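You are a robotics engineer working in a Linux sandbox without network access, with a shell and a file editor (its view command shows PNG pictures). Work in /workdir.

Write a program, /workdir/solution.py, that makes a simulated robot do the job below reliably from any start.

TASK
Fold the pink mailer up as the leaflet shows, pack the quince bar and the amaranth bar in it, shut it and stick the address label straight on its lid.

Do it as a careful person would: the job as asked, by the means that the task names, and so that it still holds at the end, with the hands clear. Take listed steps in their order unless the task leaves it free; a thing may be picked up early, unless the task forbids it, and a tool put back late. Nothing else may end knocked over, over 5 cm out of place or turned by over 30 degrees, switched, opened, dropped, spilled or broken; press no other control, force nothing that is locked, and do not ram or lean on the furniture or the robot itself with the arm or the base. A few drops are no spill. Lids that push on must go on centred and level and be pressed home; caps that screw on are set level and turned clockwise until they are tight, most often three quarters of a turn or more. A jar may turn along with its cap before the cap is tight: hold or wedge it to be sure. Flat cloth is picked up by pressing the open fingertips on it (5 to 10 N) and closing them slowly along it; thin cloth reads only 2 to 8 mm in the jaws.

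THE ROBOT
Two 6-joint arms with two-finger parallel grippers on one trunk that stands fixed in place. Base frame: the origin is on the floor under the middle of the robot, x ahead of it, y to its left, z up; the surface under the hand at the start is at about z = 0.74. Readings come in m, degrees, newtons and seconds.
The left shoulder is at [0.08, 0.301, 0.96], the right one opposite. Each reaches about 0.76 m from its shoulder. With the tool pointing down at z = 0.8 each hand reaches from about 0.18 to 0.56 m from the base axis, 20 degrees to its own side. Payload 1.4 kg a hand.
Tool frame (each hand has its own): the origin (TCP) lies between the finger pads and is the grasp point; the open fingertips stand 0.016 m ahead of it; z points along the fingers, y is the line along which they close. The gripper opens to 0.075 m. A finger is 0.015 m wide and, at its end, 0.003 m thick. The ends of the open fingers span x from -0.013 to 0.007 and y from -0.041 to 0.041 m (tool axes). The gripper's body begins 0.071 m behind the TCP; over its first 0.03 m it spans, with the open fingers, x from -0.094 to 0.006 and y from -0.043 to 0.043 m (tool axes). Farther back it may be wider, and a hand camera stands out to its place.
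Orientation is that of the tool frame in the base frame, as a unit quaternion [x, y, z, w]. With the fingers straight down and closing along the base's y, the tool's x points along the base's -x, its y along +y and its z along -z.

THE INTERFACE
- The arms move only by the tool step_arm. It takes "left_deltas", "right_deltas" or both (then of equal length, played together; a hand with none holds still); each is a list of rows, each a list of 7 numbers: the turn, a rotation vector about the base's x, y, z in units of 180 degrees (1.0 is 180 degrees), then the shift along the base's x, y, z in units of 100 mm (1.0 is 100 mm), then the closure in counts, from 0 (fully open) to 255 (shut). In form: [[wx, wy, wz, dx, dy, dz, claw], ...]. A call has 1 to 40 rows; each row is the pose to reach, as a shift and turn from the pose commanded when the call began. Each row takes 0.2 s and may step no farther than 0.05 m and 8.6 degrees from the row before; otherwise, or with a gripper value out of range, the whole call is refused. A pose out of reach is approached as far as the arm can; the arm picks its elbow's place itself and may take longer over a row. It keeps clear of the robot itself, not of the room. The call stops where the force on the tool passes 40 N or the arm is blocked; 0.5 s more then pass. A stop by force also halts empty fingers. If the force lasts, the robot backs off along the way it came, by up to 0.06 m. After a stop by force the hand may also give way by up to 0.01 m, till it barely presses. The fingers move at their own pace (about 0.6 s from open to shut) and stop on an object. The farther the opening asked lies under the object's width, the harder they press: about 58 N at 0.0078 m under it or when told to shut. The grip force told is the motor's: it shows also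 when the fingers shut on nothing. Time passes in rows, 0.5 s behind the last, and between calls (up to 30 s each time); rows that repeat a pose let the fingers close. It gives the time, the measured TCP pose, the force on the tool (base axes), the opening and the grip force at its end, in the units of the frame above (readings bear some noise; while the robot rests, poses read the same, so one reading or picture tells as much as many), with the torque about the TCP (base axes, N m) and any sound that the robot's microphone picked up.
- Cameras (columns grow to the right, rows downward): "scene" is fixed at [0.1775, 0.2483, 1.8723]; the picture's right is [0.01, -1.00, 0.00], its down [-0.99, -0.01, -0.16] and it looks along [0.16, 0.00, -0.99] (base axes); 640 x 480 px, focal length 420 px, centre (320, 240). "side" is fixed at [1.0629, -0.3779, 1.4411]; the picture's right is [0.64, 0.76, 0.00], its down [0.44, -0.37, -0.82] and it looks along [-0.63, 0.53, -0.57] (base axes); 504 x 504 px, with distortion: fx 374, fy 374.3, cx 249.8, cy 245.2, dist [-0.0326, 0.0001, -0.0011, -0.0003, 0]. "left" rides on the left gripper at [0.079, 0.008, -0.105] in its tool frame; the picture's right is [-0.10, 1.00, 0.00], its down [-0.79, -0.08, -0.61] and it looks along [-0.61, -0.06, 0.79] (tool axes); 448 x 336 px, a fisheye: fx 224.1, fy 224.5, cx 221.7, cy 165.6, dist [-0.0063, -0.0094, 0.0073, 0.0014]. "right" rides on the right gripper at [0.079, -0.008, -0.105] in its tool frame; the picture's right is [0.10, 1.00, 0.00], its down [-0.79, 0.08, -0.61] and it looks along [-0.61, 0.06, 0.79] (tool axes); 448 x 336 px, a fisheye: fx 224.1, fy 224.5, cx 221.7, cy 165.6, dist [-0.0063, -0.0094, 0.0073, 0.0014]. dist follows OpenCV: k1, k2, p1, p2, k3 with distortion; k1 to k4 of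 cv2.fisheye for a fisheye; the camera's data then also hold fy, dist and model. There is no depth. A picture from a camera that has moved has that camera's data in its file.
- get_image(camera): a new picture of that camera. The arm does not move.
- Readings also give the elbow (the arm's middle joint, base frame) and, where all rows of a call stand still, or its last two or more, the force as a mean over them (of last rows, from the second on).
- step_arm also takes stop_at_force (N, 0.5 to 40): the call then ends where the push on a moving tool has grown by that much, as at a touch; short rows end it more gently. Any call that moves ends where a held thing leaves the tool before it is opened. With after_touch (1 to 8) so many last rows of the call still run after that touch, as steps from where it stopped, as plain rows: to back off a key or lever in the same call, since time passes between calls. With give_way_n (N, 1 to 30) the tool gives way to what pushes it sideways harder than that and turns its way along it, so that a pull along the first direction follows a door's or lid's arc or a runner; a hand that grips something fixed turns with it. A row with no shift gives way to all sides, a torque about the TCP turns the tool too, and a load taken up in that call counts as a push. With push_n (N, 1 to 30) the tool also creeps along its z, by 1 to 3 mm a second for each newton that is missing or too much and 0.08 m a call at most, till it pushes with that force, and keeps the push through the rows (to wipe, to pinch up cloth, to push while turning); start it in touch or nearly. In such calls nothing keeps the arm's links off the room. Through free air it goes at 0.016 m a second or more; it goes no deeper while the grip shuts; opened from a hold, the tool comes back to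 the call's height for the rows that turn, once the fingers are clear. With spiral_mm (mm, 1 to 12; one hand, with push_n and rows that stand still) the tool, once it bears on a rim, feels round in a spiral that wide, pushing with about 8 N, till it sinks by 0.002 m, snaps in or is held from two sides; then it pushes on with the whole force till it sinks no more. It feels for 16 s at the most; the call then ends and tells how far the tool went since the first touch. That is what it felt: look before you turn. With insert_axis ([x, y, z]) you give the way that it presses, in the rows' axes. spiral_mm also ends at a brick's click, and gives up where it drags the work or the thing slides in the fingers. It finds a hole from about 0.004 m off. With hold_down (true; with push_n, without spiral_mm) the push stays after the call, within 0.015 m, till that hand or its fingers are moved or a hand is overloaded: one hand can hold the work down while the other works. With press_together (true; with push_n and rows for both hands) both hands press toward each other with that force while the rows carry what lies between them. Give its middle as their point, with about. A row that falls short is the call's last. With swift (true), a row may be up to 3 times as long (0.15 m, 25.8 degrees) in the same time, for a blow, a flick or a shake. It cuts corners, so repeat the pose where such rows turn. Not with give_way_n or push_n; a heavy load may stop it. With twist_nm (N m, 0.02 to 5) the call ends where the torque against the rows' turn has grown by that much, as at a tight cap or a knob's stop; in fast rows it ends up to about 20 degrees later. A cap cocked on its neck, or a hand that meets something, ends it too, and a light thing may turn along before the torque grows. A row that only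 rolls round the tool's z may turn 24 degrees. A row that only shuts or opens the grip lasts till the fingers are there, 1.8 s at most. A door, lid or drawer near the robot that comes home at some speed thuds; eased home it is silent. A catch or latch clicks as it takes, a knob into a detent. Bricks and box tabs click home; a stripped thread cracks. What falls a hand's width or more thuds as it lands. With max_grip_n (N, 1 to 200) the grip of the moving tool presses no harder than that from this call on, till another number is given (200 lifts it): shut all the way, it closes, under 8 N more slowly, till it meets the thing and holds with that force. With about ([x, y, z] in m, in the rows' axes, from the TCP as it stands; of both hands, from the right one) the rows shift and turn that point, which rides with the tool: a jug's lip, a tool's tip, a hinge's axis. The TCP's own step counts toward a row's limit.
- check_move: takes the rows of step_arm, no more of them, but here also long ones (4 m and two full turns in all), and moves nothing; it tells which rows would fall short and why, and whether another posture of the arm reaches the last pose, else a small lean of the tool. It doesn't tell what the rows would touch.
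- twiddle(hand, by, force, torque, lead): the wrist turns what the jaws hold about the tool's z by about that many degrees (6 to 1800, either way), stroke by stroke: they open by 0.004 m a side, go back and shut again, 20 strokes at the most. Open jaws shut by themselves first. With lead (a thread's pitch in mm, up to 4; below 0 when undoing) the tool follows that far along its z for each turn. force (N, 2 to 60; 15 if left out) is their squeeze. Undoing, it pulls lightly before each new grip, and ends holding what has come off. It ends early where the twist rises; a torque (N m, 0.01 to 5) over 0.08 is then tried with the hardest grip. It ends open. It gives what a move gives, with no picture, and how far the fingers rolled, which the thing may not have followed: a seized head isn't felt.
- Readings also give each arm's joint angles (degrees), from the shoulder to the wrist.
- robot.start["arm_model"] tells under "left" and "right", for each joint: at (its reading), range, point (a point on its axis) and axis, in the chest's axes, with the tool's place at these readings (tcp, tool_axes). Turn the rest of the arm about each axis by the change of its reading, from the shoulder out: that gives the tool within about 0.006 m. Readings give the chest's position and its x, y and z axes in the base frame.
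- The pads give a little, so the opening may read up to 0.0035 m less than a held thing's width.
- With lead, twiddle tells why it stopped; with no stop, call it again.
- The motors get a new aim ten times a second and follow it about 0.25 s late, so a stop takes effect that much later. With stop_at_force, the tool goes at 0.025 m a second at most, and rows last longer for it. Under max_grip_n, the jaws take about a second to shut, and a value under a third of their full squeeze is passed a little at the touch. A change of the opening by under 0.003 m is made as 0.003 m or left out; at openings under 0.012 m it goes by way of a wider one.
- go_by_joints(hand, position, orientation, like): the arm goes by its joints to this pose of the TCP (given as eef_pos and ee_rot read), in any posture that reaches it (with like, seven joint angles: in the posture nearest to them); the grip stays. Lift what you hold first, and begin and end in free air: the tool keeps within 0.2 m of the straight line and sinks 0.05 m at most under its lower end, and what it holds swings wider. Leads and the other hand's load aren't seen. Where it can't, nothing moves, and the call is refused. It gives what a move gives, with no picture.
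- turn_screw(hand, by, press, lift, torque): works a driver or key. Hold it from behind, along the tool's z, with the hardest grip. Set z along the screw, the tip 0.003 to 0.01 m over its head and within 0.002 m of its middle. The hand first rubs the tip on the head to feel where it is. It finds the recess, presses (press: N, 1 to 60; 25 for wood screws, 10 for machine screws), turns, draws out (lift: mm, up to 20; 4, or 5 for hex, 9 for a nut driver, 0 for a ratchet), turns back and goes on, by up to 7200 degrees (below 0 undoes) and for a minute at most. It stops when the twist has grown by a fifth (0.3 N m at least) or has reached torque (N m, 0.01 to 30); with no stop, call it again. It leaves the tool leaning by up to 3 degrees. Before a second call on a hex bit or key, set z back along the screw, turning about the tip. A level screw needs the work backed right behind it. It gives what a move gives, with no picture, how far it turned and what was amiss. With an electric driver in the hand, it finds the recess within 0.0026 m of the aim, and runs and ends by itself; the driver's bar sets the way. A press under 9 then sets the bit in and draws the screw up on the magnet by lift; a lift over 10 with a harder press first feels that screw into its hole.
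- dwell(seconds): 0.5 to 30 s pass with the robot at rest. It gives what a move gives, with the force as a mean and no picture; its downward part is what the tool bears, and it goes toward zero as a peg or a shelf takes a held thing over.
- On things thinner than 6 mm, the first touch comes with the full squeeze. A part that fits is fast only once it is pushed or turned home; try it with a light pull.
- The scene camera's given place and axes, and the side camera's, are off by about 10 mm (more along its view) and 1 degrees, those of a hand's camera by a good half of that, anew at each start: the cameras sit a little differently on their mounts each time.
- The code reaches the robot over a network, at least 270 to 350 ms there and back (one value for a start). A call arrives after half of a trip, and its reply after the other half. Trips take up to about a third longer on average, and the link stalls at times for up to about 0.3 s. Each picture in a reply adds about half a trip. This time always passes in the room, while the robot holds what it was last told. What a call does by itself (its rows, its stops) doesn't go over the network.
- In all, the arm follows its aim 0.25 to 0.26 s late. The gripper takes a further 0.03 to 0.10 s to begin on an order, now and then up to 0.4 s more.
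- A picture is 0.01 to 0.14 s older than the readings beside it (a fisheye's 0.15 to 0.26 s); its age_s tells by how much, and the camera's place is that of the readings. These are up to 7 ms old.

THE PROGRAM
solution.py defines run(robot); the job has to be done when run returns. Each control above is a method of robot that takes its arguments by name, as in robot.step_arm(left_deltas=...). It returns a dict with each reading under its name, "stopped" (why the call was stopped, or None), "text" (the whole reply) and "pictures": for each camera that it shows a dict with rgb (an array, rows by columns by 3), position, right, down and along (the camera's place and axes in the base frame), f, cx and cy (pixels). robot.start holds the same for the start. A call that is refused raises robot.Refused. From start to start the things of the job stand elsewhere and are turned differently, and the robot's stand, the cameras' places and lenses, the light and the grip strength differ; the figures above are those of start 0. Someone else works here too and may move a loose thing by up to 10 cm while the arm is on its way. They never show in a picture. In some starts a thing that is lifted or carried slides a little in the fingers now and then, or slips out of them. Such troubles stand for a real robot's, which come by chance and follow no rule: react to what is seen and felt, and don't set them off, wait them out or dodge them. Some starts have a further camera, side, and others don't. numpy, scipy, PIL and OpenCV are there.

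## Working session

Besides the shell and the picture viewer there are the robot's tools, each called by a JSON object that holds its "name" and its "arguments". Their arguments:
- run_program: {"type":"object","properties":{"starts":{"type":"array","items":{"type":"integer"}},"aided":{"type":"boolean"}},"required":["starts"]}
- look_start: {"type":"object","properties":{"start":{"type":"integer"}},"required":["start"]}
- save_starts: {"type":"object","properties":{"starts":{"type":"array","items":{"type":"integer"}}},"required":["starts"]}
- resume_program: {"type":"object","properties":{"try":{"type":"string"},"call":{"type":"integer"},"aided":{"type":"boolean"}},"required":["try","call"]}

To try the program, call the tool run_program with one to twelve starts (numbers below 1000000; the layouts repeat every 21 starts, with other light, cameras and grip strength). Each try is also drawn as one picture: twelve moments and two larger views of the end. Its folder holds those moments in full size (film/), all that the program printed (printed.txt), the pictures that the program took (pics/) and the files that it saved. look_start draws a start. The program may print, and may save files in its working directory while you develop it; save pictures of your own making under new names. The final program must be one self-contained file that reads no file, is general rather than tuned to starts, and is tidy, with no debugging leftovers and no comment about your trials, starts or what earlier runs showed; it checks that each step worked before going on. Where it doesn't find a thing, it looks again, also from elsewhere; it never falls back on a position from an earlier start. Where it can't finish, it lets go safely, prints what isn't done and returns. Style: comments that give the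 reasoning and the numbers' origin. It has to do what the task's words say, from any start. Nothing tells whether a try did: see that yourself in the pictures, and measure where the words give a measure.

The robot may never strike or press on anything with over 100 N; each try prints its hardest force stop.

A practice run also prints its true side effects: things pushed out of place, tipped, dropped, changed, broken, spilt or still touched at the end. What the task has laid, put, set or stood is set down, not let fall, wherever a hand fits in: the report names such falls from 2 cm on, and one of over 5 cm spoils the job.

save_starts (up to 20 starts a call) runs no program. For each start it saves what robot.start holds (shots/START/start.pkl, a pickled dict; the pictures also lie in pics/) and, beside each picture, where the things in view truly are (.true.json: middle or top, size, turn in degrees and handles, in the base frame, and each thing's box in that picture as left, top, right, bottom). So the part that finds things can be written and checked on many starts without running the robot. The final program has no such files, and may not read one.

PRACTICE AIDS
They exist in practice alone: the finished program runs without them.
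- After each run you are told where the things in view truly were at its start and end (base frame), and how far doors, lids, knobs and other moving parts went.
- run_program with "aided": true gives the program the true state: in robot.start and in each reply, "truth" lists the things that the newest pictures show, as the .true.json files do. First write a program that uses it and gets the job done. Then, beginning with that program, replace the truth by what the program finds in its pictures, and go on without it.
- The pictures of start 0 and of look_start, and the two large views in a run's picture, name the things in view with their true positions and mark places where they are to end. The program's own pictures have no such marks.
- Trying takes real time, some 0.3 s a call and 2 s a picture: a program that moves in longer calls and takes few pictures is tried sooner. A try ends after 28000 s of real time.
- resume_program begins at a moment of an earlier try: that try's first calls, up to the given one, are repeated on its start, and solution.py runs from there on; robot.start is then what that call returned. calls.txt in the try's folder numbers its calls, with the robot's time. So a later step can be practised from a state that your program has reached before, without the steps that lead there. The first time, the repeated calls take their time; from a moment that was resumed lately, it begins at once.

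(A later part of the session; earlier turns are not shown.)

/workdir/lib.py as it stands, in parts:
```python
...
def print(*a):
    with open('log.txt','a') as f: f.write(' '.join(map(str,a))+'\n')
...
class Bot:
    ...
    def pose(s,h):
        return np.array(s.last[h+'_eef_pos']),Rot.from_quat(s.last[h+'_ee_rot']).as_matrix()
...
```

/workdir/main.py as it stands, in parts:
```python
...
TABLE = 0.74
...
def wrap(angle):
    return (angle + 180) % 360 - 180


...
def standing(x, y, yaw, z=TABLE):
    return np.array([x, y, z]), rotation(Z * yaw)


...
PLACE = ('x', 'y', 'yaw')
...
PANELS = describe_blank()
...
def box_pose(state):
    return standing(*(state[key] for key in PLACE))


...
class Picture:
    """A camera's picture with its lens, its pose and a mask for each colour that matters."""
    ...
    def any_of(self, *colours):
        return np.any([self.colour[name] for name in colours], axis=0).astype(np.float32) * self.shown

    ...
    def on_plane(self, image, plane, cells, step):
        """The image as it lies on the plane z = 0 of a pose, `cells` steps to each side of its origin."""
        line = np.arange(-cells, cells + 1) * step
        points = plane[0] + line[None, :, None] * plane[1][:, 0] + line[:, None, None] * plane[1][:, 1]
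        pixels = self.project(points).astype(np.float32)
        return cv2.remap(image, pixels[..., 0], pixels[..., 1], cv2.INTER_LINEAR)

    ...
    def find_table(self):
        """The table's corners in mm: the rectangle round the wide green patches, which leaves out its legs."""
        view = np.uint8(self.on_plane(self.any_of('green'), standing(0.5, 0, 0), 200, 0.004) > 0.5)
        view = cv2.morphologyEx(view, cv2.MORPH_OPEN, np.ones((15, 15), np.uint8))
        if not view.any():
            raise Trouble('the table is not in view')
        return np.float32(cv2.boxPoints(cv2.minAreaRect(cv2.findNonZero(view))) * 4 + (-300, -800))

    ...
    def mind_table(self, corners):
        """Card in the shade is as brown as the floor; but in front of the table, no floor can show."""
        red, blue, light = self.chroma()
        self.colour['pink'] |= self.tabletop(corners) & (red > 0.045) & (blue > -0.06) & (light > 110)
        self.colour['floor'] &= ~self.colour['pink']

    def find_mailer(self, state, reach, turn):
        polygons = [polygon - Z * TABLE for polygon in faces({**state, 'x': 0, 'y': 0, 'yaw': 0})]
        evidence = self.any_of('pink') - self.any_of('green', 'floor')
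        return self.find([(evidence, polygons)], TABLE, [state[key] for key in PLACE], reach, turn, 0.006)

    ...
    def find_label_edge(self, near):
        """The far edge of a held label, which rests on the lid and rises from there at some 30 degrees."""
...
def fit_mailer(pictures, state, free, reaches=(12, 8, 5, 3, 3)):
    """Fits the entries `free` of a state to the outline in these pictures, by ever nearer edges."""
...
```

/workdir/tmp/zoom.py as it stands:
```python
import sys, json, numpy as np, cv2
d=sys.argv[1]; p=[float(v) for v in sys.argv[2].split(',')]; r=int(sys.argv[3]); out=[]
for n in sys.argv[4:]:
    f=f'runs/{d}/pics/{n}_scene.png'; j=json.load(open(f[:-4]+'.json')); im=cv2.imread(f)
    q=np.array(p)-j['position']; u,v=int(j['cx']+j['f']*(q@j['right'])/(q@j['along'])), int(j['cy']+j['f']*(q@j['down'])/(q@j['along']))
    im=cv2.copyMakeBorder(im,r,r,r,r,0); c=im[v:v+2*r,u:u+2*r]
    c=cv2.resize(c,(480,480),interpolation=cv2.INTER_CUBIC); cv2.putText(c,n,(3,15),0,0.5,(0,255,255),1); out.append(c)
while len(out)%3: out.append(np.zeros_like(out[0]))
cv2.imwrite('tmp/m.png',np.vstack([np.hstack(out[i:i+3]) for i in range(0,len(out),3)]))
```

```bash
cd /workdir; sed -n '/== start the folds/,$p' runs/142_start1050/dev.log | cut -c1-220; cat runs/141_start6315/printed.txt; tail -45 runs/141_start6315/calls.txt | tr '\n' ';'; cat src/d_arms.py
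```

```text
== start the folds (call 97)
98 216s from_above:928<look scene 
   look {'x': 384, 'y': 83, 'yaw': 3, 'base': 0, 'front': 0, 'back': -2} true (393, 80, 3) {'base': None, 'front': 0, 'back': 0}
99 225s start_folds:1342 L[-26,74,14]w0f2 R[-30,-102,11]w60f3 
100 227s feel_table:1251<start_folds R[-31,-102,5]w60f15 
101 229s feel_table:1254<start_folds R[-31,-101,9]w60f2 
   level right -1.6
102 232s start_folds:1346 L[-28,75,2]w0f23 R[-32,-104,4]w60f15 
103 235s start_folds:1349 L[-28,74,3]w0f24 R[-30,-84,6]w61f13 
104 238s start_folds:1353 (lf23) R[-35,-7,132]w60f4 box=(393,80,3,'tilt3')
105 241s start_folds:1356 
106 244s start_folds:1357 L[-29,76,2]w0f22 R[-32,-57,136]w60f1 back=3
107 247s start_folds:1358 (lf21) R[30,-88,18]w0f5 
108 251s start_folds:1360 L[44,11,85]w0f5 
109 256s pin:1263<start_folds L[40,13,0]w0f22 box=(393,79,3)
110 258s start_folds:1362 (lf21) R[32,-78,44]w0f5 
111 261s start_folds:1363 (lf21) R[29,-136,106]w0f2 
112 265s start_folds:1365 L[12,150,158]w0f3 box=(393,80,3,'tilt4')
113 270s park:813<start_folds L[-158,472,209]w0f2 R[-210,-621,208]w0f1 
114 270s from_above:928<look scene 
   look {'x': 382, 'y': 84, 'yaw': 2, 'base': 17, 'front': 22, 'back': 17} true (393, 80, 3, 'tilt4') {'base': None, 'front': 0, 'back': 4}
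== raise the back wall (call 114)
115 270s from_above:928<look scene 
   look {'x': 381, 'y': 84, 'yaw': 2, 'base': 17, 'front': 22, 'back': 17} true (393, 80, 3, 'tilt4') {'base': None, 'front': 0, 'back': 4}
116 280s raise_back:1375 L[0,301,28]w0f3 R[-40,-37,16]w0f4 
117 282s pin:1263<raise_back R[-47,-35,1]w0f19 box=(393,80,3)
118 287s raise_back:1380 L[-3,74,51]w0f3 (rf18) 
119 290s raise_back:1385 L[-2,17,41]w0f4 (rf18) 
120 292s overfold:1274<raise_back L[-4,11,25]w0f3 (rf18) 
121 300s overfold:1279<raise_back 
122 304s raise_back:1390 L[8,160,79]w0f4 (rf18) 
123 307s raise_back:1392 L[-20,228,151]w0f2 R[-19,-129,118]w0f2 box=(393,80,3,'tilt4')
124 312s park:813<raise_back L[-161,469,209]w0f2 R[-206,-625,209]w0f2 
125 312s from_above:928<look scene 
   look {'x': 381, 'y': 85, 'yaw': 2, 'base': 17, 'front': 22, 'back': 17} true (393, 80, 3, 'tilt4') {'base': None, 'front': 0, 'back': 4}
126 321s raise_back:1375 L[-1,301,27]w0f2 R[-42,-39,14]w0f4 
127 324s pin:1263<raise_back R[-47,-36,1]w0f19 box=(393,80,3)
128 328s raise_back:1380 L[-1,74,53]w0f2 (rf19) 
129 332s raise_back:1385 L[-1,17,40]w0f2 (rf19) 
130 333s overfold:1274<raise_back L[-3,11,24]w0f3 (rf19) 
131 341s overfold:1279<raise_back 
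132 345s raise_back:1390 L[10,159,79]w0f2 (rf19) 
133 348s raise_back:1392 L[-19,230,149]w0f2 R[-21,-129,118]w0f3 box=(393,80,3,'tilt4')
134 353s park:813<raise_back L[-160,469,209]w0f1 R[-205,-624,209]w0f3 
135 353s from_above:928<look scene 
   look {'x': 381, 'y': 85, 'yaw': 2, 'base': 17, 'front': 22, 'back': 17} true (393, 80, 3, 'tilt4') {'base': None, 'front': 0, 'back': 4}
136 362s raise_back:1375 L[0,301,26]w0f2 R[-41,-35,14]w0f4 
137 365s pin:1263<raise_back R[-47,-35,0]w0f19 box=(393,80,3)
138 369s raise_back:1380 L[-2,74,53]w0f2 (rf19) 
139 373s raise_back:1385 L[-2,17,41]w0f0 (rf18) 
140 374s overfold:1274<raise_back L[-3,10,25]w0f2 (rf19) 
141 382s overfold:1279<raise_back 
142 386s raise_back:1390 L[10,159,80]w0f4 (rf20) 
143 390s raise_back:1392 L[-19,228,150]w0f2 R[-19,-130,118]w0f5 box=(393,81,3,'tilt4')
144 394s park:813<raise_back L[-160,469,210]w0f5 R[-206,-624,209]w0f5 
   TROUBLE the back wall does not stand [] 1395
   BACK OFF
145 395s back_off:1015 L[-160,469,210]w12f1 R[-206,-624,209]w12f1 
146 396s back_off:1024 L[-160,469,210]w12f2 
147 398s back_off:1024 R[-206,-624,209]w12f5 
148 399s settle:819<back_off 
149 400s settle:819<back_off 
The mailer is folded, packed, shut and labelled.
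474 1370.3 s step_arm;475 1371.8 s step_arm;476 1376.4 s step_arm;477 1376.8 s get_image;478 1383.5 s step_arm;479 1384.7 s step_arm;480 1387.2 s step_arm;481 1387.5 s get_image;482 1389.6 s step_arm;483 1390.0 s get_image;484 1392.3 s step_arm;485 1394.6 s step_arm;486 1396.6 s step_arm;487 1398.6 s step_arm;488 1401.0 s step_arm;489 1403.7 s step_arm;490 1405.7 s step_arm;491 1407.7 s step_arm;492 1409.5 s step_arm;493 1411.4 s step_arm;494 1413.3 s step_arm;495 1415.1 s step_arm;496 1417.6 s step_arm;497 1419.5 s step_arm;498 1422.5 s step_arm;499 1428.9 s step_arm;500 1429.2 s get_image;501 1430.2 s get_image;502 1437.0 s step_arm;503 1437.3 s get_image;504 1437.8 s get_image;505 1442.0 s step_arm;506 1444.5 s step_arm;507 1450.4 s step_arm;508 1454.3 s step_arm;509 1456.4 s step_arm;510 1469.2 s dwell;511 1471.1 s step_arm;512 1473.7 s step_arm;513 1476.6 s step_arm;514 1481.9 s step_arm;515 1483.8 s step_arm;516 1484.1 s get_image;517 1484.7 s get_image;518 1490.3 s step_arm;# ------------------------------------------------------------------------------------- calibration

# An arm's errors: six joint offsets (degrees), the sag of joints 2 to 5 (degrees per N m), the shift of
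# its shoulder (mm) and, last, the nudge of its camera on the mount. The doubts follow the stated few
# degrees and millimetres.
USUAL_ERRORS = np.r_[0, 0, -1, 0, 0, 0, 0, 0.3, 0.2, 0.2, np.zeros(9)]
ARM_DOUBT = np.r_[0.7, 0.9, 1.6, 2, 1.5, 2.8, 0.05, 0.08, 0.3, 0.3, 9, 5, 6, 6, 6, 7, 0.6, 0.6, 0.6]
SCENE_DOUBT = np.array([12, 12, 18, 1, 1, 1])
OPEN_TIPS = block((6,), (-39, 39))          # the open fingers' corners on the camera's side
View = namedtuple('View', 'camera picture stand on_blank weight')


def error_basis(hand, pose):
    """How each joint offset, each sag and the shoulder's shift nudge the fingertips at this pose."""
    lines, points, (tip, axes) = links(hand, joints(hand, *pose))
    jacobian = np.vstack([np.cross(lines, tip - points).T * np.radians(1000), lines.T])
    # Rough masses (kg) and centres of the links beyond each joint; the fitted sags take up the scale.
    masses = [(1.47, (points[1] + points[2]) / 2), (0.98, (points[2] + points[3]) / 2),
              (0.47, (points[3] + points[4]) / 2), (0.4, points[4] + 0.02 * axes[:, 2]),
              (0.7, points[4] + 0.085 * axes[:, 2])]
    torques = [lines[k] @ sum(np.cross(centre - points[k], -9.81 * mass * Z) for mass, centre in masses[k - 1:])
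               for k in range(1, 5)]
    return np.hstack([jacobian, jacobian[:, 1:5] * torques, np.eye(6, 3)])


class Calibration:
    """The errors of both arms and all three cameras, fitted to pictures of the flat blank."""

    def __init__(self):
        self.errors = {LEFT: USUAL_ERRORS, RIGHT: USUAL_ERRORS, 'scene': np.zeros(6)}
        self.views = []
        self.stands = []                    # the places (mm, mm, degrees) where the blank was viewed

    def true(self, hand, reading):
        return nudged(reading, error_basis(hand, reading) @ self.errors[hand][:-6])

    def reading(self, hand, pose):
        reading = pose
        for _ in range(2):
            reading = nudged(reading, apart(pose, self.true(hand, reading)))
        return reading

    @staticmethod
    def camera_pose(picture, errors):
        if picture.basis is None:
            return nudged(picture.told, errors)
        return compose(nudged(picture.reading, picture.basis @ errors[:-6]), nudged(picture.mount, errors[-6:]))

    def view(self, camera, picture, state):
        """Where this picture was taken from, as seen from the blank; None if it doesn't show that."""
        found = picture.find_mailer(state, 0.15, 15)
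        state = dict(zip(PLACE, found))
        fit = fit_camera(picture, state) if found.score > 0.15 else None
        if fit is None:
            return None
        pose, covariance = fit
        if camera in HANDS:                 # friction in the joints leaves this much unexplained
            covariance = covariance + np.diag([1.2, 1.2, 1.2, 0.18, 0.18, 0.18]) ** 2
        return View(camera, picture, len(self.stands), compose(inverse(box_pose(state)), pose),
                    np.linalg.cholesky(np.linalg.inv(covariance)).T)

    def add(self, views, state):
        """Fits all errors anew, with these views of the blank at one more stand; gives its place."""
        self.views += views
        self.stands.append([state['x'] * 1000, state['y'] * 1000, state['yaw']])
        # The fingertips in the hand's own pictures tie its camera to the point that does the work.
        tips = {}
        for hand in HANDS:
            pictures = [view.picture for view in self.views if view.camera == hand]
            tips[hand] = pictures[0], find_fingertips(pictures, pictures[0].project(OPEN_TIPS, pictures[0].mount))

        def unpack(x):
            *errors, stands = np.split(x, np.cumsum([len(errors) for errors in self.errors.values()]))
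            return dict(zip(self.errors, errors)), stands.reshape(-1, 3)

        def residuals(x):
            errors, stands = unpack(x)
            blanks = [standing(x / 1000, y / 1000, yaw) for x, y, yaw in stands]
            parts = [view.weight @ apart(self.camera_pose(view.picture, errors[view.camera]),
                                         compose(blanks[view.stand], view.on_blank)) for view in self.views]
            for hand, (picture, pixels) in tips.items():
                parts += [(picture.project(OPEN_TIPS, nudged(picture.mount, errors[hand][-6:])) - pixels).ravel(),
                          (errors[hand] - USUAL_ERRORS) / ARM_DOUBT]
            return np.concatenate(parts + [errors['scene'] / SCENE_DOUBT])

        x = np.concatenate([*self.errors.values(), *self.stands])
        self.errors, stands = unpack(least_squares(residuals, x, 2.5, 4)[0])
        self.stands = list(stands)
        return dict(zip(PLACE, stands[-1] / (1000, 1000, 1)))


# ------------------------------------------------------------------------------------------ motion

# A waypoint: the fingertips' true place, the tool's axes, the jaws' gap (mm) and the force (N) that
# the fingertips are to exert there. What is left out stays as it was.
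Aim = namedtuple('Aim', 'tip axes gap push', defaults=(None,) * 4)
STILL, RELAX, SHUT = Aim(), Aim(push=ZERO), Aim(gap=0)
OPEN = 75


class Arms:
    """Moves the fingertips to true places, with a force where one is asked for."""

    def __init__(self, robot):
        self.robot = robot
        self.reply = robot.start
        self.calibration = Calibration()
        self.heard = ''
        self.sent, self.aim = {}, {}
        for hand in HANDS:
            self.take_up(hand, min(self.width(hand), OPEN))

    def width(self, hand):
        return self.reply[f'{hand}_width'] * 1000

    def reading(self, hand):
        axes = Rotation.from_quat(self.reply[f'{hand}_ee_rot']).as_matrix()
        return self.reply[f'{hand}_eef_pos'] + axes @ TIP, axes

    def tip(self, hand):
        return self.calibration.true(hand, self.reading(hand))[0]

    def take_up(self, hand, gap):
        """Goes on from where the hand is: after a stop, the robot's command is its measured pose."""
        self.sent[hand] = self.reading(hand)
        self.aim[hand] = Aim(*self.calibration.true(hand, self.sent[hand]), gap, ZERO)

    def picture(self, camera):
        picture = Picture(self.robot.get_image(camera=camera)['pictures'][camera])
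        if camera in HANDS:
            picture.reading = self.reading(camera)
            picture.basis = error_basis(camera, picture.reading)
            picture.mount = compose(inverse(picture.reading), picture.told)
        picture.pose = self.calibration.camera_pose(picture, self.calibration.errors[camera])
        return picture

    def note(self, reply):
        self.reply = reply
        self.heard += str(reply.get('heard', ''))

    def wait(self, seconds):
        self.note(self.robot.dwell(seconds=seconds))

    def reachable(self, hand, tip, axes, spare=10):
        # The limits hold for the pose as it is commanded; the first test only saves time.
        return (in_range(hand, tip, axes, spare - 6)
                and in_range(hand, *self.calibration.reading(hand, (tip, axes)), spare))

    def leaning(self, hand, tip, axes, spare=8):
        """These axes with no more lean than the arm needs at that place; None if no lean will do."""
        return next((axes for axes in leans(hand, tip, axes, 36) if self.reachable(hand, tip, axes, spare)), None)

    def command(self, hand, aim):
        """The pose to command: the joints are springs, so a force is asked for by aiming beyond."""
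        tip, axes = self.calibration.reading(hand, aim[:2])
        if aim.push.any():
            angles = joints(hand, tip, axes)
            lines, points, _ = links(hand, angles)
            tip, axes = links(hand, angles + np.degrees(np.cross(lines, tip - points) @ aim.push / STIFFNESS))[2]
        # At the end of the arm's reach, a few degrees of lean do less harm than falling short.
        return tip, next((axes for axes in leans(hand, tip, axes, 12) if in_range(hand, tip, axes, 1)), axes)

    def rows(self, hand, aims, speed):
        """Cuts the way through these waypoints into rows of 0.2 s; gives them and the last waypoint."""
        def between(a, b, count):
            turn = rotation_vector(b[1] @ a[1].T)
            return [(a[0] + (b[0] - a[0]) * t, rotation(turn * t) @ a[1], t) for t in np.arange(1, count + 1) / count]

        def tcp(pose):
            return pose[0] - pose[1] @ TIP, pose[1]

        last, sent, rows = self.aim[hand], tcp(self.sent[hand]), []
        for aim in aims:
            aim = Aim(*(old if new is None else new for old, new in zip(last, aim)))
            shift, turn = np.linalg.norm(apart(aim, last).reshape(2, 3), axis=1)
            count = max(shift / (speed * 200), turn / 8, abs(aim.gap - last.gap) / 18.8,
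                        np.linalg.norm(aim.push - last.push) / 3, 1)
            for tip, axes, t in between(last, aim, int(np.ceil(count - 1e-6))):
                pose = tcp(self.command(hand, Aim(tip, axes, push=last.push + (aim.push - last.push) * t)))
                claw = round(255 * (1 - np.clip(last.gap + (aim.gap - last.gap) * t, 0, OPEN) / OPEN))
                # A row may step 50 mm and 8.6 degrees at the most.
                pieces = int((np.linalg.norm(apart(pose, sent).reshape(2, 3), axis=1) / (49, 8.5)).max()) + 1
                rows += [(place, axes, claw) for place, axes, _ in between(sent, pose, pieces)]
                sent = pose
            last = aim
        return rows, last

    def move(self, paths, speed=0.1, **options):
        """Moves each hand in `paths` through its waypoints; the one with the shorter way waits at its end."""
        plans = {hand: self.rows(hand, aims, speed) for hand, aims in paths.items()}
        count = max(len(rows) for rows, _ in plans.values())
        for first in range(0, count, 40):
            deltas, ends = {}, {}
            for hand, (rows, _) in plans.items():
                rows = (rows + rows[-1:] * count)[first:min(first + 40, count)]
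                tip, axes = self.sent[hand]
                deltas[f'{hand}_deltas'] = [
                    [*(rotation_vector(row[1] @ axes.T) / 180).tolist(),
                     *((row[0] - tip + axes @ TIP) * 10).tolist(), int(row[2])] for row in rows]
                ends[hand] = rows[-1][0] + rows[-1][1] @ TIP, rows[-1][1]
            try:
                self.note(self.robot.step_arm(**deltas, **options))
            except self.robot.Refused as refusal:
                for hand in paths:
                    self.aim[hand] = Aim(*self.calibration.true(hand, self.sent[hand]), self.aim[hand].gap, ZERO)
                raise Trouble(f'a move was refused: {refusal}')
            self.sent.update(ends)
            if self.reply['stopped'] or 'out of reach' in self.reply['text']:
                for hand in HANDS if self.reply['stopped'] else paths:
                    self.take_up(hand, self.width(hand) if hand in paths else self.aim[hand].gap)
                raise Trouble(self.reply['stopped'] or 'a pose was out of reach')
        self.aim.update({hand: last for hand, (_, last) in plans.items()})

    def go(self, hand, *aims, **options):
        self.move({hand: aims}, **options)

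    def shifted(self, hand, by, **changes):
        return Aim(self.aim[hand].tip + by, **changes)

    def raised(self, hand, aim, by):
        """An aim shifted by this vector, where the wrist may need more lean."""
        axes = self.leaning(hand, aim.tip + by, aim.axes, 5)
        return Aim(aim.tip + by, aim.axes if axes is None else axes, aim.gap)

    def swing(self, hand, aim):
        """Waypoints to an aim along which all joints turn evenly, never under the straight line."""
        start = self.aim[hand]
        first, last = joints(hand, *start[:2]), joints(hand, *aim[:2])
        count = int((np.linalg.norm(apart(aim, start).reshape(2, 3), axis=1) / (35, 6.5)).max()) + 1
        way = []
        for t in np.arange(1, count) / count:
            tip, axes = links(hand, first + (last - first) * t)[2]
            tip[2] = max(tip[2], start.tip[2] + (aim.tip[2] - start.tip[2]) * t)
            way.append(Aim(tip, axes, aim.gap))
        return way + [aim]

    def park(self, *hands, out=60):
        """Swings the hands out to their sides, where they hide nothing from the scene camera."""
        paths = {}
        for hand in hands or HANDS:
            turn = -out * SIGN[hand]
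            tip = shoulder(hand) + 0.285 * toward(turn) - 0.01 * Z
            if np.linalg.norm(self.aim[hand].tip - tip) > 0.005:
                paths[hand] = self.swing(hand, Aim(tip, lean(turn, 5, turn + 180)))
        if paths:
            self.move(paths, speed=0.24)

    def settle(self, hand):
        """After a row that fell short, the robot's command is not known; going by joints sets it anew."""
        tip, axes = self.sent[hand]
        try:
            self.note(self.robot.go_by_joints(hand=hand, position=(tip - axes @ TIP).tolist(),
                                              orientation=Rotation.from_matrix(axes).as_quat().tolist()))
        except self.robot.Refused as refusal:
            raise Trouble(f'a move was refused: {refusal}')
```

```bash
cd /workdir; cat src/c_vision.py; sed -n 1,92p src/b_mailer.py
```

```text
# ------------------------------------------------------------------------------------------ vision

BARS = {'quince bar': (20, 'red', 'cream'), 'amaranth bar': (18, 'tan', 'blue')}    # height, ends, band
FEEDER_TOP = TABLE + 0.075
Found = namedtuple('Found', 'x y yaw score')


class Picture:
    """A camera's picture with its lens, its pose and a mask for each colour that matters."""

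    def __init__(self, data):
        self.lens = data
        axes = np.column_stack([data['right'], data['down'], data['along']])
        self.pose = self.told = np.array(data['position'], float), Rotation.from_matrix(axes).as_matrix()
        self.aslant = axes[2, 2] > -0.85                    # over 32 degrees: standing and flat walls look alike
        self.reading = self.basis = self.mount = None       # a hand camera's link to its arm
        self.rgb = cv2.GaussianBlur(data['rgb'].astype(np.float32), (0, 0), 0.7)
        # The table is the white balance: its green is scaled to one fixed colour in every picture.
        red, blue, _ = self.chroma()
        table = (red < -0.03) & (blue < -0.03)
        if table.sum() > 3000:
            self.rgb *= np.float32([72, 97, 72]) / np.median(self.rgb[table], axis=0)
        red, blue, light = self.chroma()
        green = (red < -0.03) & (blue < -0.015)
        self.colour = {
            'green': green,
            'pink': (red > 0.045) & (red < 0.24) & (blue > -0.03) & (light > 170),
            'floor': (red > 0.1) & (blue < -0.035),
            'red': (red > 0.17) & (blue < -0.035),
            'tan': (red > 0.01) & (red < 0.16) & (blue < -0.085),
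            'blue': (red < -0.02) & (blue > 0.012),
            'cream': (abs(red - 0.025) < 0.05) & (abs(blue + 0.045) < 0.045) & (light > 330),
            'white': (abs(red - 0.005) < 0.04) & (abs(blue + 0.02) < 0.04) & (light > 380),
            'dark': ~green & (abs(red) < 0.05) & (light < 300)}
        # The black gripper fills a hand camera's picture from row 130 down, and tells nothing.
        self.shown = np.ones(green.shape, np.float32)
        if data.get('model') == 'fisheye':
            self.shown[130:] = ~self.colour['dark'][130:]

    def chroma(self):
        light = self.rgb.sum(2) + 30
        return (self.rgb[..., 0] - self.rgb[..., 1]) / light, (self.rgb[..., 2] - self.rgb[..., 1]) / light, light

    def any_of(self, *colours):
        return np.any([self.colour[name] for name in colours], axis=0).astype(np.float32) * self.shown

    def only(self, *colours):
        """Evidence for a thing of these colours: 1 where they show, -1 where anything else does."""
        return 2 * self.any_of(*colours) - self.shown

    def project(self, points, pose=None):
        place, axes = pose or self.pose
        x, y, z = np.moveaxis((points - place) @ axes, -1, 0)
        if self.lens.get('model') == 'fisheye':
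            radius = np.hypot(x, y) + 1e-12
            angle = np.arctan2(radius, z)
            scale = angle * np.polyval([*self.lens['dist'][::-1], 1], np.minimum(angle, 1.4) ** 2) / radius
        else:
            scale = 1 / np.maximum(z, 1e-3)
        return np.stack([self.lens['f'] * x * scale + self.lens['cx'],
                         self.lens.get('fy', self.lens['f']) * y * scale + self.lens['cy']], -1)

    def on_plane(self, image, plane, cells, step):
        """The image as it lies on the plane z = 0 of a pose, `cells` steps to each side of its origin."""
        line = np.arange(-cells, cells + 1) * step
        points = plane[0] + line[None, :, None] * plane[1][:, 0] + line[:, None, None] * plane[1][:, 1]
        pixels = self.project(points).astype(np.float32)
        return cv2.remap(image, pixels[..., 0], pixels[..., 1], cv2.INTER_LINEAR)

    def match(self, layers, plane, reach, yaws, step):
        """Slides and turns a thing over a plane to where it covers the most evidence.

        Each layer is an evidence image and the polygons of the thing that should cover it. Gives the
        shift and turn in the plane, and the mean evidence there.
        """
        eye = compose(inverse(plane), self.pose)[0]

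        def shadow(points, yaw):
            points = points @ rotation(Z * yaw).T
            return (eye + (points - eye) * (eye[2] / np.maximum(eye[2] - points[:, 2:], 0.02)))[:, :2] / step

        corners = np.concatenate([polygon for _, polygons in layers for polygon in polygons])
        half = int(max(abs(shadow(corners, yaw)).max() for yaw in yaws)) + 2
        slack = round(reach / step)
        views = [self.on_plane(image, plane, half + slack, step) for image, _ in layers]
        best = Found(0, 0, 0, -np.inf)
        for yaw in yaws:
            means = []
            for view, (_, polygons) in zip(views, layers):
                mask = np.zeros((2 * half + 1,) * 2, np.uint8)
                for polygon in polygons:
                    outline = np.round((shadow(polygon, yaw) + half) * 8).astype(np.int32)
                    cv2.fillPoly(mask, [outline if len(outline) > 8 else cv2.convexHull(outline)], 1, shift=3)
                means.append(cv2.matchTemplate(view, np.float32(mask / mask.sum()), cv2.TM_CCORR))
            # The worst layer counts most, so that a wide patch of one colour does not pass for the thing.
            _, score, _, (column, row) = cv2.minMaxLoc(0.6 * np.mean(means, 0) + 0.4 * np.min(means, 0))
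            if score > best.score:
                best = Found((column - slack) * step, (row - slack) * step, yaw, score)
        return best

    def find(self, layers, height, near, reach, turn, step=0.003):
        """A level thing within `reach` and `turn` of near = (x, y, yaw): first coarsely, then finely."""
        x, y, yaw = near[:3]
        for reach, yaws, step in ((reach, span(-turn, turn, 5), step), (3 * step, span(-5, 5, 0.7), step / 3)):
            found = self.match(layers, standing(x, y, 0, height), reach, yaw + yaws, step)
            x, y, yaw = x + found.x, y + found.y, found.yaw
        return Found(x, y, wrap(yaw), found.score)

    def find_table(self):
        """The table's corners in mm: the rectangle round the wide green patches, which leaves out its legs."""
        view = np.uint8(self.on_plane(self.any_of('green'), standing(0.5, 0, 0), 200, 0.004) > 0.5)
        view = cv2.morphologyEx(view, cv2.MORPH_OPEN, np.ones((15, 15), np.uint8))
        if not view.any():
            raise Trouble('the table is not in view')
        return np.float32(cv2.boxPoints(cv2.minAreaRect(cv2.findNonZero(view))) * 4 + (-300, -800))

    def tabletop(self, corners):
        """The mask of the table with these corners."""
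        rim = np.concatenate([np.linspace(a, b, 40) for a, b in zip(corners, np.roll(corners, -1, 0))]) / 1000
        pixels = self.project(np.c_[rim, np.full(len(rim), TABLE)])
        return cv2.fillPoly(np.zeros(self.shown.shape, np.uint8), [np.int32(pixels)], 1) > 0

    def mind_table(self, corners):
        """Card in the shade is as brown as the floor; but in front of the table, no floor can show."""
        red, blue, light = self.chroma()
        self.colour['pink'] |= self.tabletop(corners) & (red > 0.045) & (blue > -0.06) & (light > 110)
        self.colour['floor'] &= ~self.colour['pink']

    def find_mailer(self, state, reach, turn):
        polygons = [polygon - Z * TABLE for polygon in faces({**state, 'x': 0, 'y': 0, 'yaw': 0})]
        evidence = self.any_of('pink') - self.any_of('green', 'floor')
        return self.find([(evidence, polygons)], TABLE, [state[key] for key in PLACE], reach, turn, 0.006)

    def find_bar(self, name, near, reach, floor=0):
        """A bar (85 x 46 mm with a 54 mm paper band) that lies, or stands on edge, `floor` mm over the table."""
        thickness, ends, band = BARS[name]

        def sized(height, half):
            top = 1 - half, half - 1
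            body = block((-42.5, 42.5), (-half, half), (-height, 0))
            layers = [(self.shown - 2 * self.any_of('green', 'pink'), [body]),
                      (self.only(ends), [block((s * 28, s * 42), top) for s in (-1, 1)]),
                      (self.any_of(band) * 1.3 - self.any_of(ends, 'green', 'pink'), [block((-26, 26), top)])]
            return self.find(layers, TABLE + (floor + height) / 1000, (*near[:2], 0), reach, 90)

        # The narrow shape fits into the wide one too, so it counts only where it does clearly better.
        flat = sized(thickness, 23)
        on_edge = flat if flat.score > 0.55 else sized(46, thickness / 2)
        return on_edge if on_edge.score > flat.score + 0.15 else flat

    def find_label(self, near, reach, turn):
        """The label (80 x 56 mm) on its black feeder; its yaw points from its free end into the feeder."""
        # The feeder's ends are left out, so that a label that has slid along it still fits.
        feeder = [block((0, 80), (s * 32, s * 54)) for s in (-1, 1)] + [block((44, 80), (-32, 32))]
        layers = [(self.only('white', 'cream'), [block((-40, 40), (-28, 28))]), (self.only('dark'), feeder)]
        return self.find(layers, FEEDER_TOP, near, reach, turn)

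    def find_stuck_label(self, near):
        """The label on the lid, by the pink that shows round it."""
        around = [block((-40, 40), (s * 31, s * 40)) for s in (-1, 1)]
        pink = self.only('pink')            # in glaring light it is as pale as cream, but still the redder
        layers = [(np.minimum(self.only('white', 'cream'), -pink), [block((-40, 40), (-28, 28))]), (pink, around)]
        return self.find(layers, TABLE + LID_TOP / 1000, near, 0.04, 45)

    def find_label_edge(self, near):
        """The far edge of a held label, which rests on the lid and rises from there at some 30 degrees."""
        def rising(*ranges):
            return block(*ranges) @ rotation(30 * Y).T

        # In the hand's shade the label is not white, but still paler than all else; the black hand tells nothing.
        pale = self.shown - 2 * self.any_of('pink', 'green', 'floor') - self.any_of('dark')
        layers = [(pale, [rising((-45, 0), (-27, 27))]), (-pale, [block((0, 9), (-27, 27))]),
                  (-pale, [rising((-45, 0), (s * 27, s * 36)) for s in (-1, 1)])]
        return self.find(layers, TABLE + LID_TOP / 1000, near, 0.03, 25)

    def cover(self, state, pose=None):
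        """The mask of the mailer as this picture would show it, at twice the picture's size."""
        mask = np.zeros(np.multiply(self.shown.shape, 2), np.uint8)
        for polygon in faces(state):
            pixels = np.clip(self.project(polygon, pose), -2000, 2000) * 2 + 0.5
            cv2.fillPoly(mask, [np.round(pixels * 8).astype(np.int32)], 1, shift=3)
        return mask

    def misfit(self, state):
        """The area where picture and state disagree, as a share of the pink area that they agree on."""
        mask = self.cover(state)[::2, ::2]
        around = cv2.dilate(mask, np.ones((51, 51), np.uint8)) - mask
        pink = self.any_of('pink')
        return ((self.any_of('green', 'floor') * mask).sum() + (pink * around).sum()) / ((pink * mask).sum() + 1)

    def outline(self, state, pose):
        """The points of the panels' rims that have the table behind them, with their pixels and normals."""
        mask = self.cover(state, pose)
        size = np.array(self.shown.shape[::-1])
        parts = []
        for name, (origin, axes) in panel_poses(state).items():
            def pixels_of(local):
                return self.project(local @ axes.T + origin, pose)

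            points, directions = RIMS[name]
            pixels = pixels_of(points)
            normals = (pixels_of(points + directions * 1e-3) - pixels)[:, ::-1] * (1, -1)
            normals /= np.linalg.norm(normals, axis=1, keepdims=True) + 1e-9
            outward = pixels_of(points + np.cross(directions, Z) * 1e-3) - pixels
            normals *= np.sign((outward * normals).sum(1))[:, None]
            # Of the card's two faces, the one that shows farther out makes the outline.
            face = np.sign(((pixels_of(points + Z * 1e-3) - pixels) * normals).sum(1))
            points = points + face[:, None] * Z * CARD / 2000
            pixels = pixels_of(points)
            free = np.all((pixels > 3) & (pixels < size - 4), axis=1)
            for distance in (1.5, 4):
                column, row = np.clip(np.round((pixels + normals * distance) * 2 + 0.5), 0, 2 * size - 1).T
                free &= mask[row.astype(int), column.astype(int)] == 0
            parts.append((np.full(free.sum(), name), points[free], pixels[free], normals[free]))
        return [np.concatenate(column) for column in zip(*parts)]

    def edges(self, state, pose, reach):
        """Pairs the outline with the nearest pink edges, within `reach` pixels along its normals.

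        Gives a function that tells, for another state and camera pose, how far each pair lies apart.
        """
        names, points, pixels, normals = self.outline(state, pose)
        if not len(names):
            raise Trouble('the mailer is out of view')
        steps = np.arange(-reach - 5, reach + 5.01, 0.5)
        lines = (pixels[:, None] + steps[None, :, None] * normals[:, None]).astype(np.float32)
        pink, bare, rgb = (cv2.remap(image, lines[..., 0], lines[..., 1], cv2.INTER_LINEAR)
                           for image in (self.any_of('pink'), self.any_of('green', 'floor'), self.rgb))
        pink, bare, k = pink > 0.5, bare > 0.5, np.arange(10, len(steps) - 10)
        edge = pink[:, k - 4] & pink[:, k] & ~pink[:, k + 1] & ~pink[:, k + 5] & (bare[:, k + 4] | bare[:, k + 6])
        nearest, seen = k[np.where(edge, abs(steps[k]), np.inf).argmin(1)], edge.any(1)
        # Within 3 pixels of that change, the share of the inner colour gives the edge to a fraction.
        window = rgb[np.arange(len(lines))[:, None], nearest[:, None] + np.arange(-6, 7)]
        window = window - window[:, -1:]
        share = (window * window[:, :1]).sum(2) / ((window[:, :1] ** 2).sum(2) + 1e-6)
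        targets = pixels + normals * (steps[nearest] - 3.25 + np.clip(share, 0, 1).sum(1) / 2)[:, None]
        names, points, targets, normals = names[seen], points[seen], targets[seen], normals[seen]
        groups = {name: names == name for name in set(names)}

        def distances(state, pose):
            poses, world = panel_poses(state), np.empty_like(points)
            for name, rows in groups.items():
                world[rows] = points[rows] @ poses[name][1].T + poses[name][0]
            return ((self.project(world, pose) - targets) * normals).sum(1)

        return distances


def fit_mailer(pictures, state, free, reaches=(12, 8, 5, 3, 3)):
    """Fits the entries `free` of a state to the outline in these pictures, by ever nearer edges."""
    units = np.array([1e-3 if key in ('x', 'y') else 1 for key in free])
    x = first = np.array([state.get(key, 0) for key in free]) / units

    def state_at(x):
        return {**state, **dict(zip(free, x * units))}

    for reach in reaches:
        fits = [(picture.edges(state_at(x), picture.pose, reach), picture.pose) for picture in pictures]
        # The pull toward the first guess is weak; it holds only what the pictures do not show.
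        x, _ = least_squares(lambda x: np.concatenate(
            [distances(state_at(x), pose) for distances, pose in fits] + [(x - first) * reach / 150]), x, reach / 6, 2)
    return state_at(x)


def fit_camera(picture, state):
    """The camera's pose by the flat blank's outline, and its covariance; None without a clear fit."""
    x, doubt = np.zeros(6), np.array([15, 15, 15, 4, 4, 4])
    for reach in (18, 12, 8, 5, 3, 3):
        distances = picture.edges(state, nudged(picture.pose, x), reach)
        x, information = least_squares(
            lambda x: np.r_[distances(state, nudged(picture.pose, x)), x / doubt * reach / 6], x, reach / 6, 2)
    misfit = abs(distances(state, nudged(picture.pose, x)))
    if len(misfit) < 50 or np.median(misfit) > 0.7:
        return None
    return nudged(picture.pose, x), np.linalg.inv(information) * 0.8 ** 2


def find_fingertips(pictures, guesses):
    """The pixel of each open finger's end: the top of what stays dark in all of a hand's pictures."""
    brightest = np.max([picture.lens['rgb'].max(2) for picture in pictures], 0).astype(np.float32)
    found = []
    for left, top in guesses.astype(int) - 22:
        window = cv2.resize(brightest[top:top + 60, left:left + 45], None, fx=4, fy=4)
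        dark = window < (np.percentile(window, 4) + np.median(window[:120])) / 2
        _, patches, sizes, _ = cv2.connectedComponentsWithStats(dark.astype(np.uint8))
        finger = 1 + np.argmax(sizes[1:, cv2.CC_STAT_AREA])
        row = sizes[finger, cv2.CC_STAT_TOP]
        columns = np.nonzero(patches[row + 8] == finger)[0]
        found.append((left + (columns.mean() + 0.5) / 4 - 0.5, top + row / 4 - 0.5))
    return np.array(found)


# -------------------------------------------------------------------------------------- the mailer

# The blank as measured in hand-camera pictures, in mm from the middle of the base: x toward the
# right side wall, y toward the lid. A mailer's state is a dict with the base's x, y and yaw and with
# the fold angle of each panel that is not flat. The base has an angle too: while the back crease is
# only slightly bent, the lid's side may outweigh the base and rock it off the table.
CARD = 3
PLACE = ('x', 'y', 'yaw')
Panel = namedtuple('Panel', 'parent hinge axis outline')


def describe_blank():
    def both_halves(half):
        return half + [(-x, y) for x, y in half[::-1] if x]

    panels = {
        'base': Panel(None, (0, 51.5), -X, both_halves([(88.3, -51.5), (88.3, 51.5)])),
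        'front': Panel('base', (0, -51.5), -X, both_halves(
            [(0, -107.7), (5.5, -109.2), (9.5, -113.2), (11, -118.7), (85, -118.7), (85, -51.5)])),
        'back': Panel('base', (0, 51.5), X, both_halves([(85, 51.5), (85, 119.4)])),
        'lid': Panel('back', (0, 119.4), X, both_halves([(77, 119.4), (77, 218.9)])),
        'tuck': Panel('lid', (0, 218.9), X, both_halves(
            [(73, 218.9), (73, 260), (70.3, 270), (63, 277.3), (53, 280)]))}
    ear = [(85, 54), (128, 54.5), (131.8, 58), (131.8, 101.5), (106, 115.5), (85, 117)]
    wing = [(77, 120.5), (88, 121.5), (98, 125), (115, 138), (127, 151), (136, 162), (136, 190), (77, 211.5)]
    for side, s in SIGN.items():
        for name, parent, outline in (
                ('outer', 'base', [(88.3, -53), (156.4, -53), (156.4, 53), (88.3, 53)]),
                ('top', f'{side} outer', [(156.4, -48), (163, -48), (163, 48), (156.4, 48)]),
                ('inner', f'{side} top', [(163, -48), (228.2, -46), (228.2, 46), (163, 48)]),
                ('front ear', 'front', [(x, -y) for x, y in ear]), ('back ear', 'back', ear),
                ('wing', 'lid', wing)):
            panels[f'{side} {name}'] = Panel(parent, (s * outline[0][0], 0), -s * Y,
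                                             [(s * x, y) for x, y in outline])
    return panels


def rim_points(outline):
    """Points 6 mm apart along an outline, anticlockwise, and its direction at each."""
    corners = np.c_[outline, np.zeros(len(outline))] / 1000
    if np.cross(corners, np.roll(corners, -1, 0)).sum() < 0:
        corners = corners[::-1]
    points, directions = [], []
    for a, b in zip(corners, np.roll(corners, -1, 0)):
        length = np.linalg.norm(b - a)
        count = max(1, round(length / 0.006))
        points += [a + (b - a) * (k + 0.5) / count for k in range(count)]
        directions += [(b - a) / length] * count
    return np.array(points), np.array(directions)


PANELS = describe_blank()
RIMS = {name: rim_points(panel.outline) for name, panel in PANELS.items()}


def box_pose(state):
    return standing(*(state[key] for key in PLACE))


def panel_poses(state):
    """For each panel, the pose that takes a point of the flat blank to its place in the room."""
    poses = {None: compose(box_pose(state), (Z * CARD / 2000, np.eye(3)))}
    for name, panel in PANELS.items():
        hinge = np.array([*panel.hinge, 0]) / 1000
        fold = rotation(panel.axis * state[name]) if state.get(name) else np.eye(3)
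        poses[name] = compose(poses[panel.parent], (hinge - fold @ hinge, fold))
    del poses[None]
    return poses


def faces(state):
    """Both faces of all panels as polygons, with corners at most 12 mm apart to follow a fisheye."""
    polygons = []
    for name, (origin, axes) in panel_poses(state).items():
        corners = np.c_[PANELS[name].outline, np.zeros(len(PANELS[name].outline))]
        points = np.concatenate([np.linspace(a, b, int(np.linalg.norm(b - a) / 12) + 1, endpoint=False)
                                 for a, b in zip(corners, np.roll(corners, -1, 0))])
        polygons += [(points + Z * z) / 1000 @ axes.T + origin for z in (-CARD / 2, CARD / 2)]
    return polygons


def lid_outside(lid, radius, tuck=None, off=4.5):
    """(y, z) just outside the lid or, given its angle, the tuck flap; and the direction that folds it."""
    def up(angle):
        return np.array([-cos_sin(angle)[1], cos_sin(angle)[0]])

    hinge, angle = np.array([52, 69.5]), lid
    if tuck is not None:
        hinge, angle = hinge + 99.5 * up(lid), lid + tuck
    return hinge + radius * up(angle) - off * up(angle + 90), up(angle + 90)
```

```bash
cd /workdir; ls runs/141_start2107/pics | grep png | tail -12 | tr '\n' ' '; tail -42 runs/141_start2107/calls.txt | tr '\n' ';'
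```

```text
482_scene.png 484_scene.png 485_scene.png 487_right.png 493_right.png 497_scene.png 499_scene.png 501_scene.png 518_scene.png 519_scene.png 521_right.png 522_scene.png 443 1276.0 s get_image;444 1281.9 s step_arm;445 1282.3 s get_image;446 1283.2 s get_image;447 1290.0 s step_arm;448 1290.4 s get_image;449 1292.4 s step_arm;450 1294.0 s step_arm;451 1300.1 s step_arm;452 1301.6 s step_arm;453 1306.2 s step_arm;454 1306.6 s get_image;455 1313.2 s step_arm;456 1314.5 s step_arm;457 1317.0 s step_arm;458 1317.4 s get_image;459 1319.3 s step_arm;460 1319.6 s get_image;461 1321.5 s step_arm;462 1321.9 s get_image;463 1324.4 s step_arm;464 1326.6 s step_arm;465 1328.5 s step_arm;466 1330.4 s step_arm;467 1332.8 s step_arm;468 1335.5 s step_arm;469 1337.6 s step_arm;470 1339.5 s step_arm;471 1341.4 s step_arm;472 1343.3 s step_arm;473 1345.2 s step_arm;474 1347.2 s step_arm;475 1349.7 s step_arm;476 1351.6 s step_arm;477 1354.8 s step_arm;478 1361.3 s step_arm;479 1361.7 s get_image;480 1362.7 s get_image;481 1369.8 s step_arm;482 1370.1 s get_image;483 1370.7 s get_image;484 1377.0 s step_arm;
```

```bash
cd /workdir; python3 tmp/zoom.py 141_start2107 0.40,0.06,0.81 45 484 497 499 501 518 522
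```

```text
(no output)
```

View /workdir/tmp/m.png

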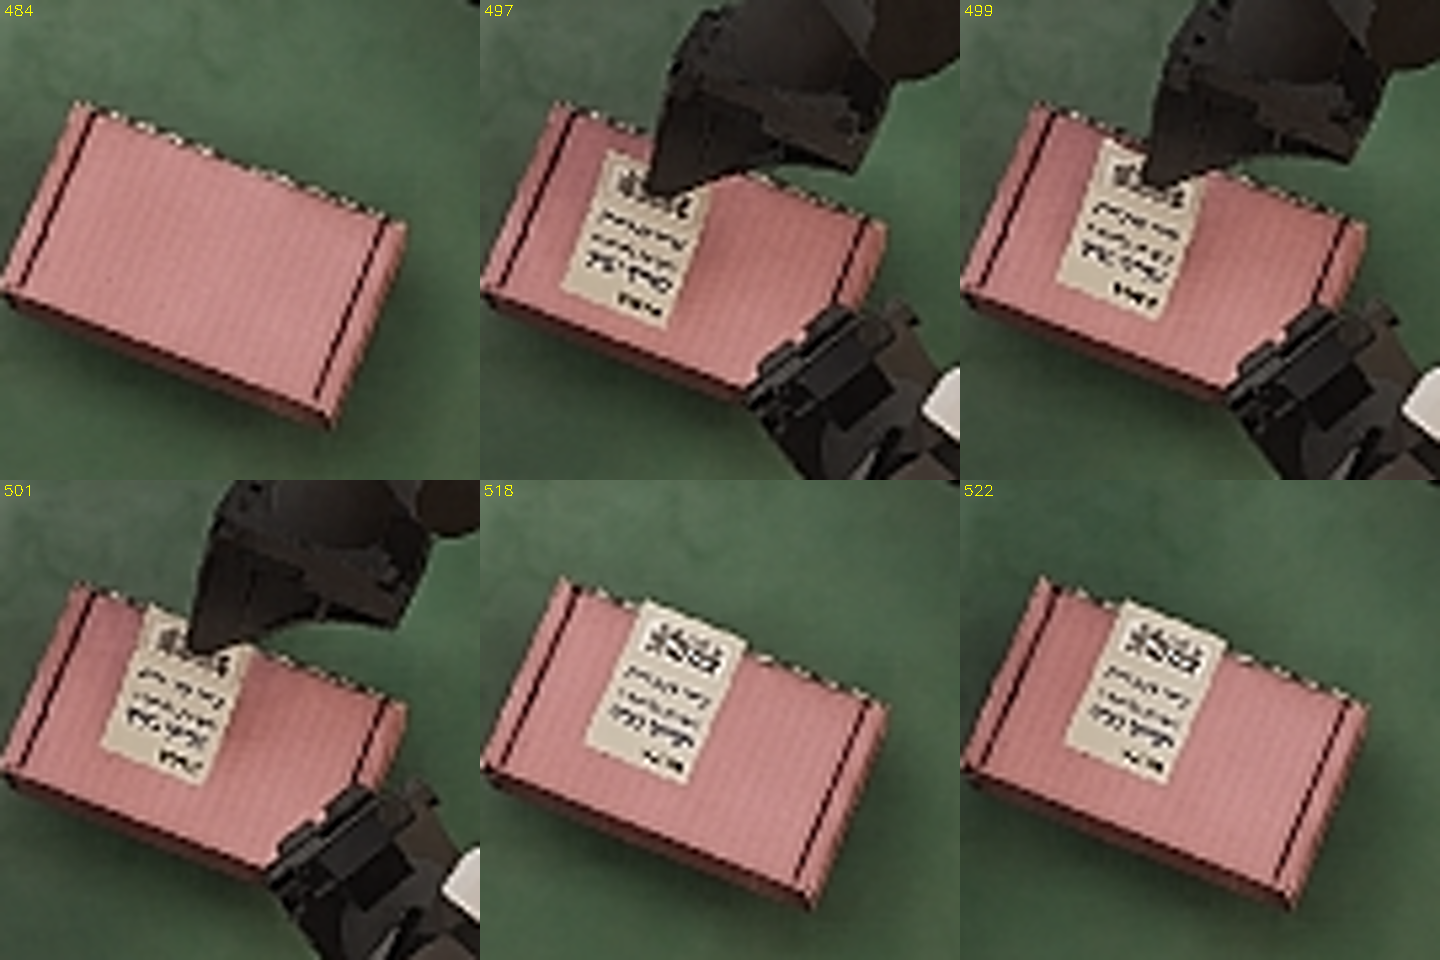

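```bash
cd /workdir; cat > tmp/edge.py <<'E'
import sys, json, glob, os, numpy as np, cv2
sys.path.insert(0,'/workdir')
from main import *
def load(f):
    j=json.load(open(f[:-4]+'.json')); j['rgb']=cv2.imread(f)[...,::-1].copy(); return Picture(j)
d='runs/141_start2107/pics/'
p=load(d+'484_scene.png'); table=p.find_table(); p.mind_table(table)
st={n:90 for n in PANELS if n!='base'}; st.update(x=0.408,y=0.068,yaw=-81)
f=p.find_mailer(st,0.05,10); st.update(zip(PLACE,f)); st=fit_mailer([p],st,PLACE); print({k:st[k] for k in PLACE},p.pose[0])
o,a=box_pose(st); out=[]
for n in (497,499,501):
    q=load(d+f'{n}_scene.png'); near=o+a@(0.017,0.039,0)
    e=q.find_label_edge((*near[:2],st['yaw']+90)); print(n,np.round((np.array([e.x,e.y,TABLE])-o)@a*1000),wrap(e.yaw-st['yaw']-90),e.score)
    pale=q.shown-2*q.any_of('pink','green','floor')-q.any_of('dark')
    pl=standing(st['x'],st['y'],st['yaw'],TABLE+0.0715)
    v=q.on_plane(np.float32(q.lens['rgb']),pl,200,0.0005)[::-1,:,::-1]; w=q.on_plane(np.float32(pale),pl,200,0.0005)[::-1]
    out.append(np.vstack([v,np.dstack([w*127+127]*3)]))
cv2.imwrite('tmp/m.png',np.hstack(out))
E
python3 tmp/edge.py
```

```text
{'x': np.float64(0.41373429586669325), 'y': np.float64(0.040942856346681274), 'yaw': np.float64(-82.06140114301458)} [0.5888 0.2749 2.2176]
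497 [18. 46.  0.] 0.06060606060606233 0.5748151540756226
499 [13. 45.  0.] 0.06060606060606233 0.6148818135261536
501 [15. 37.  0.] 0.06060606060606233 0.6407378315925598[ WARN:0@1.205] global loadsave.cpp:1063 imwrite_ Unsupported depth image for selected encoder is fallbacked to CV_8U.
```

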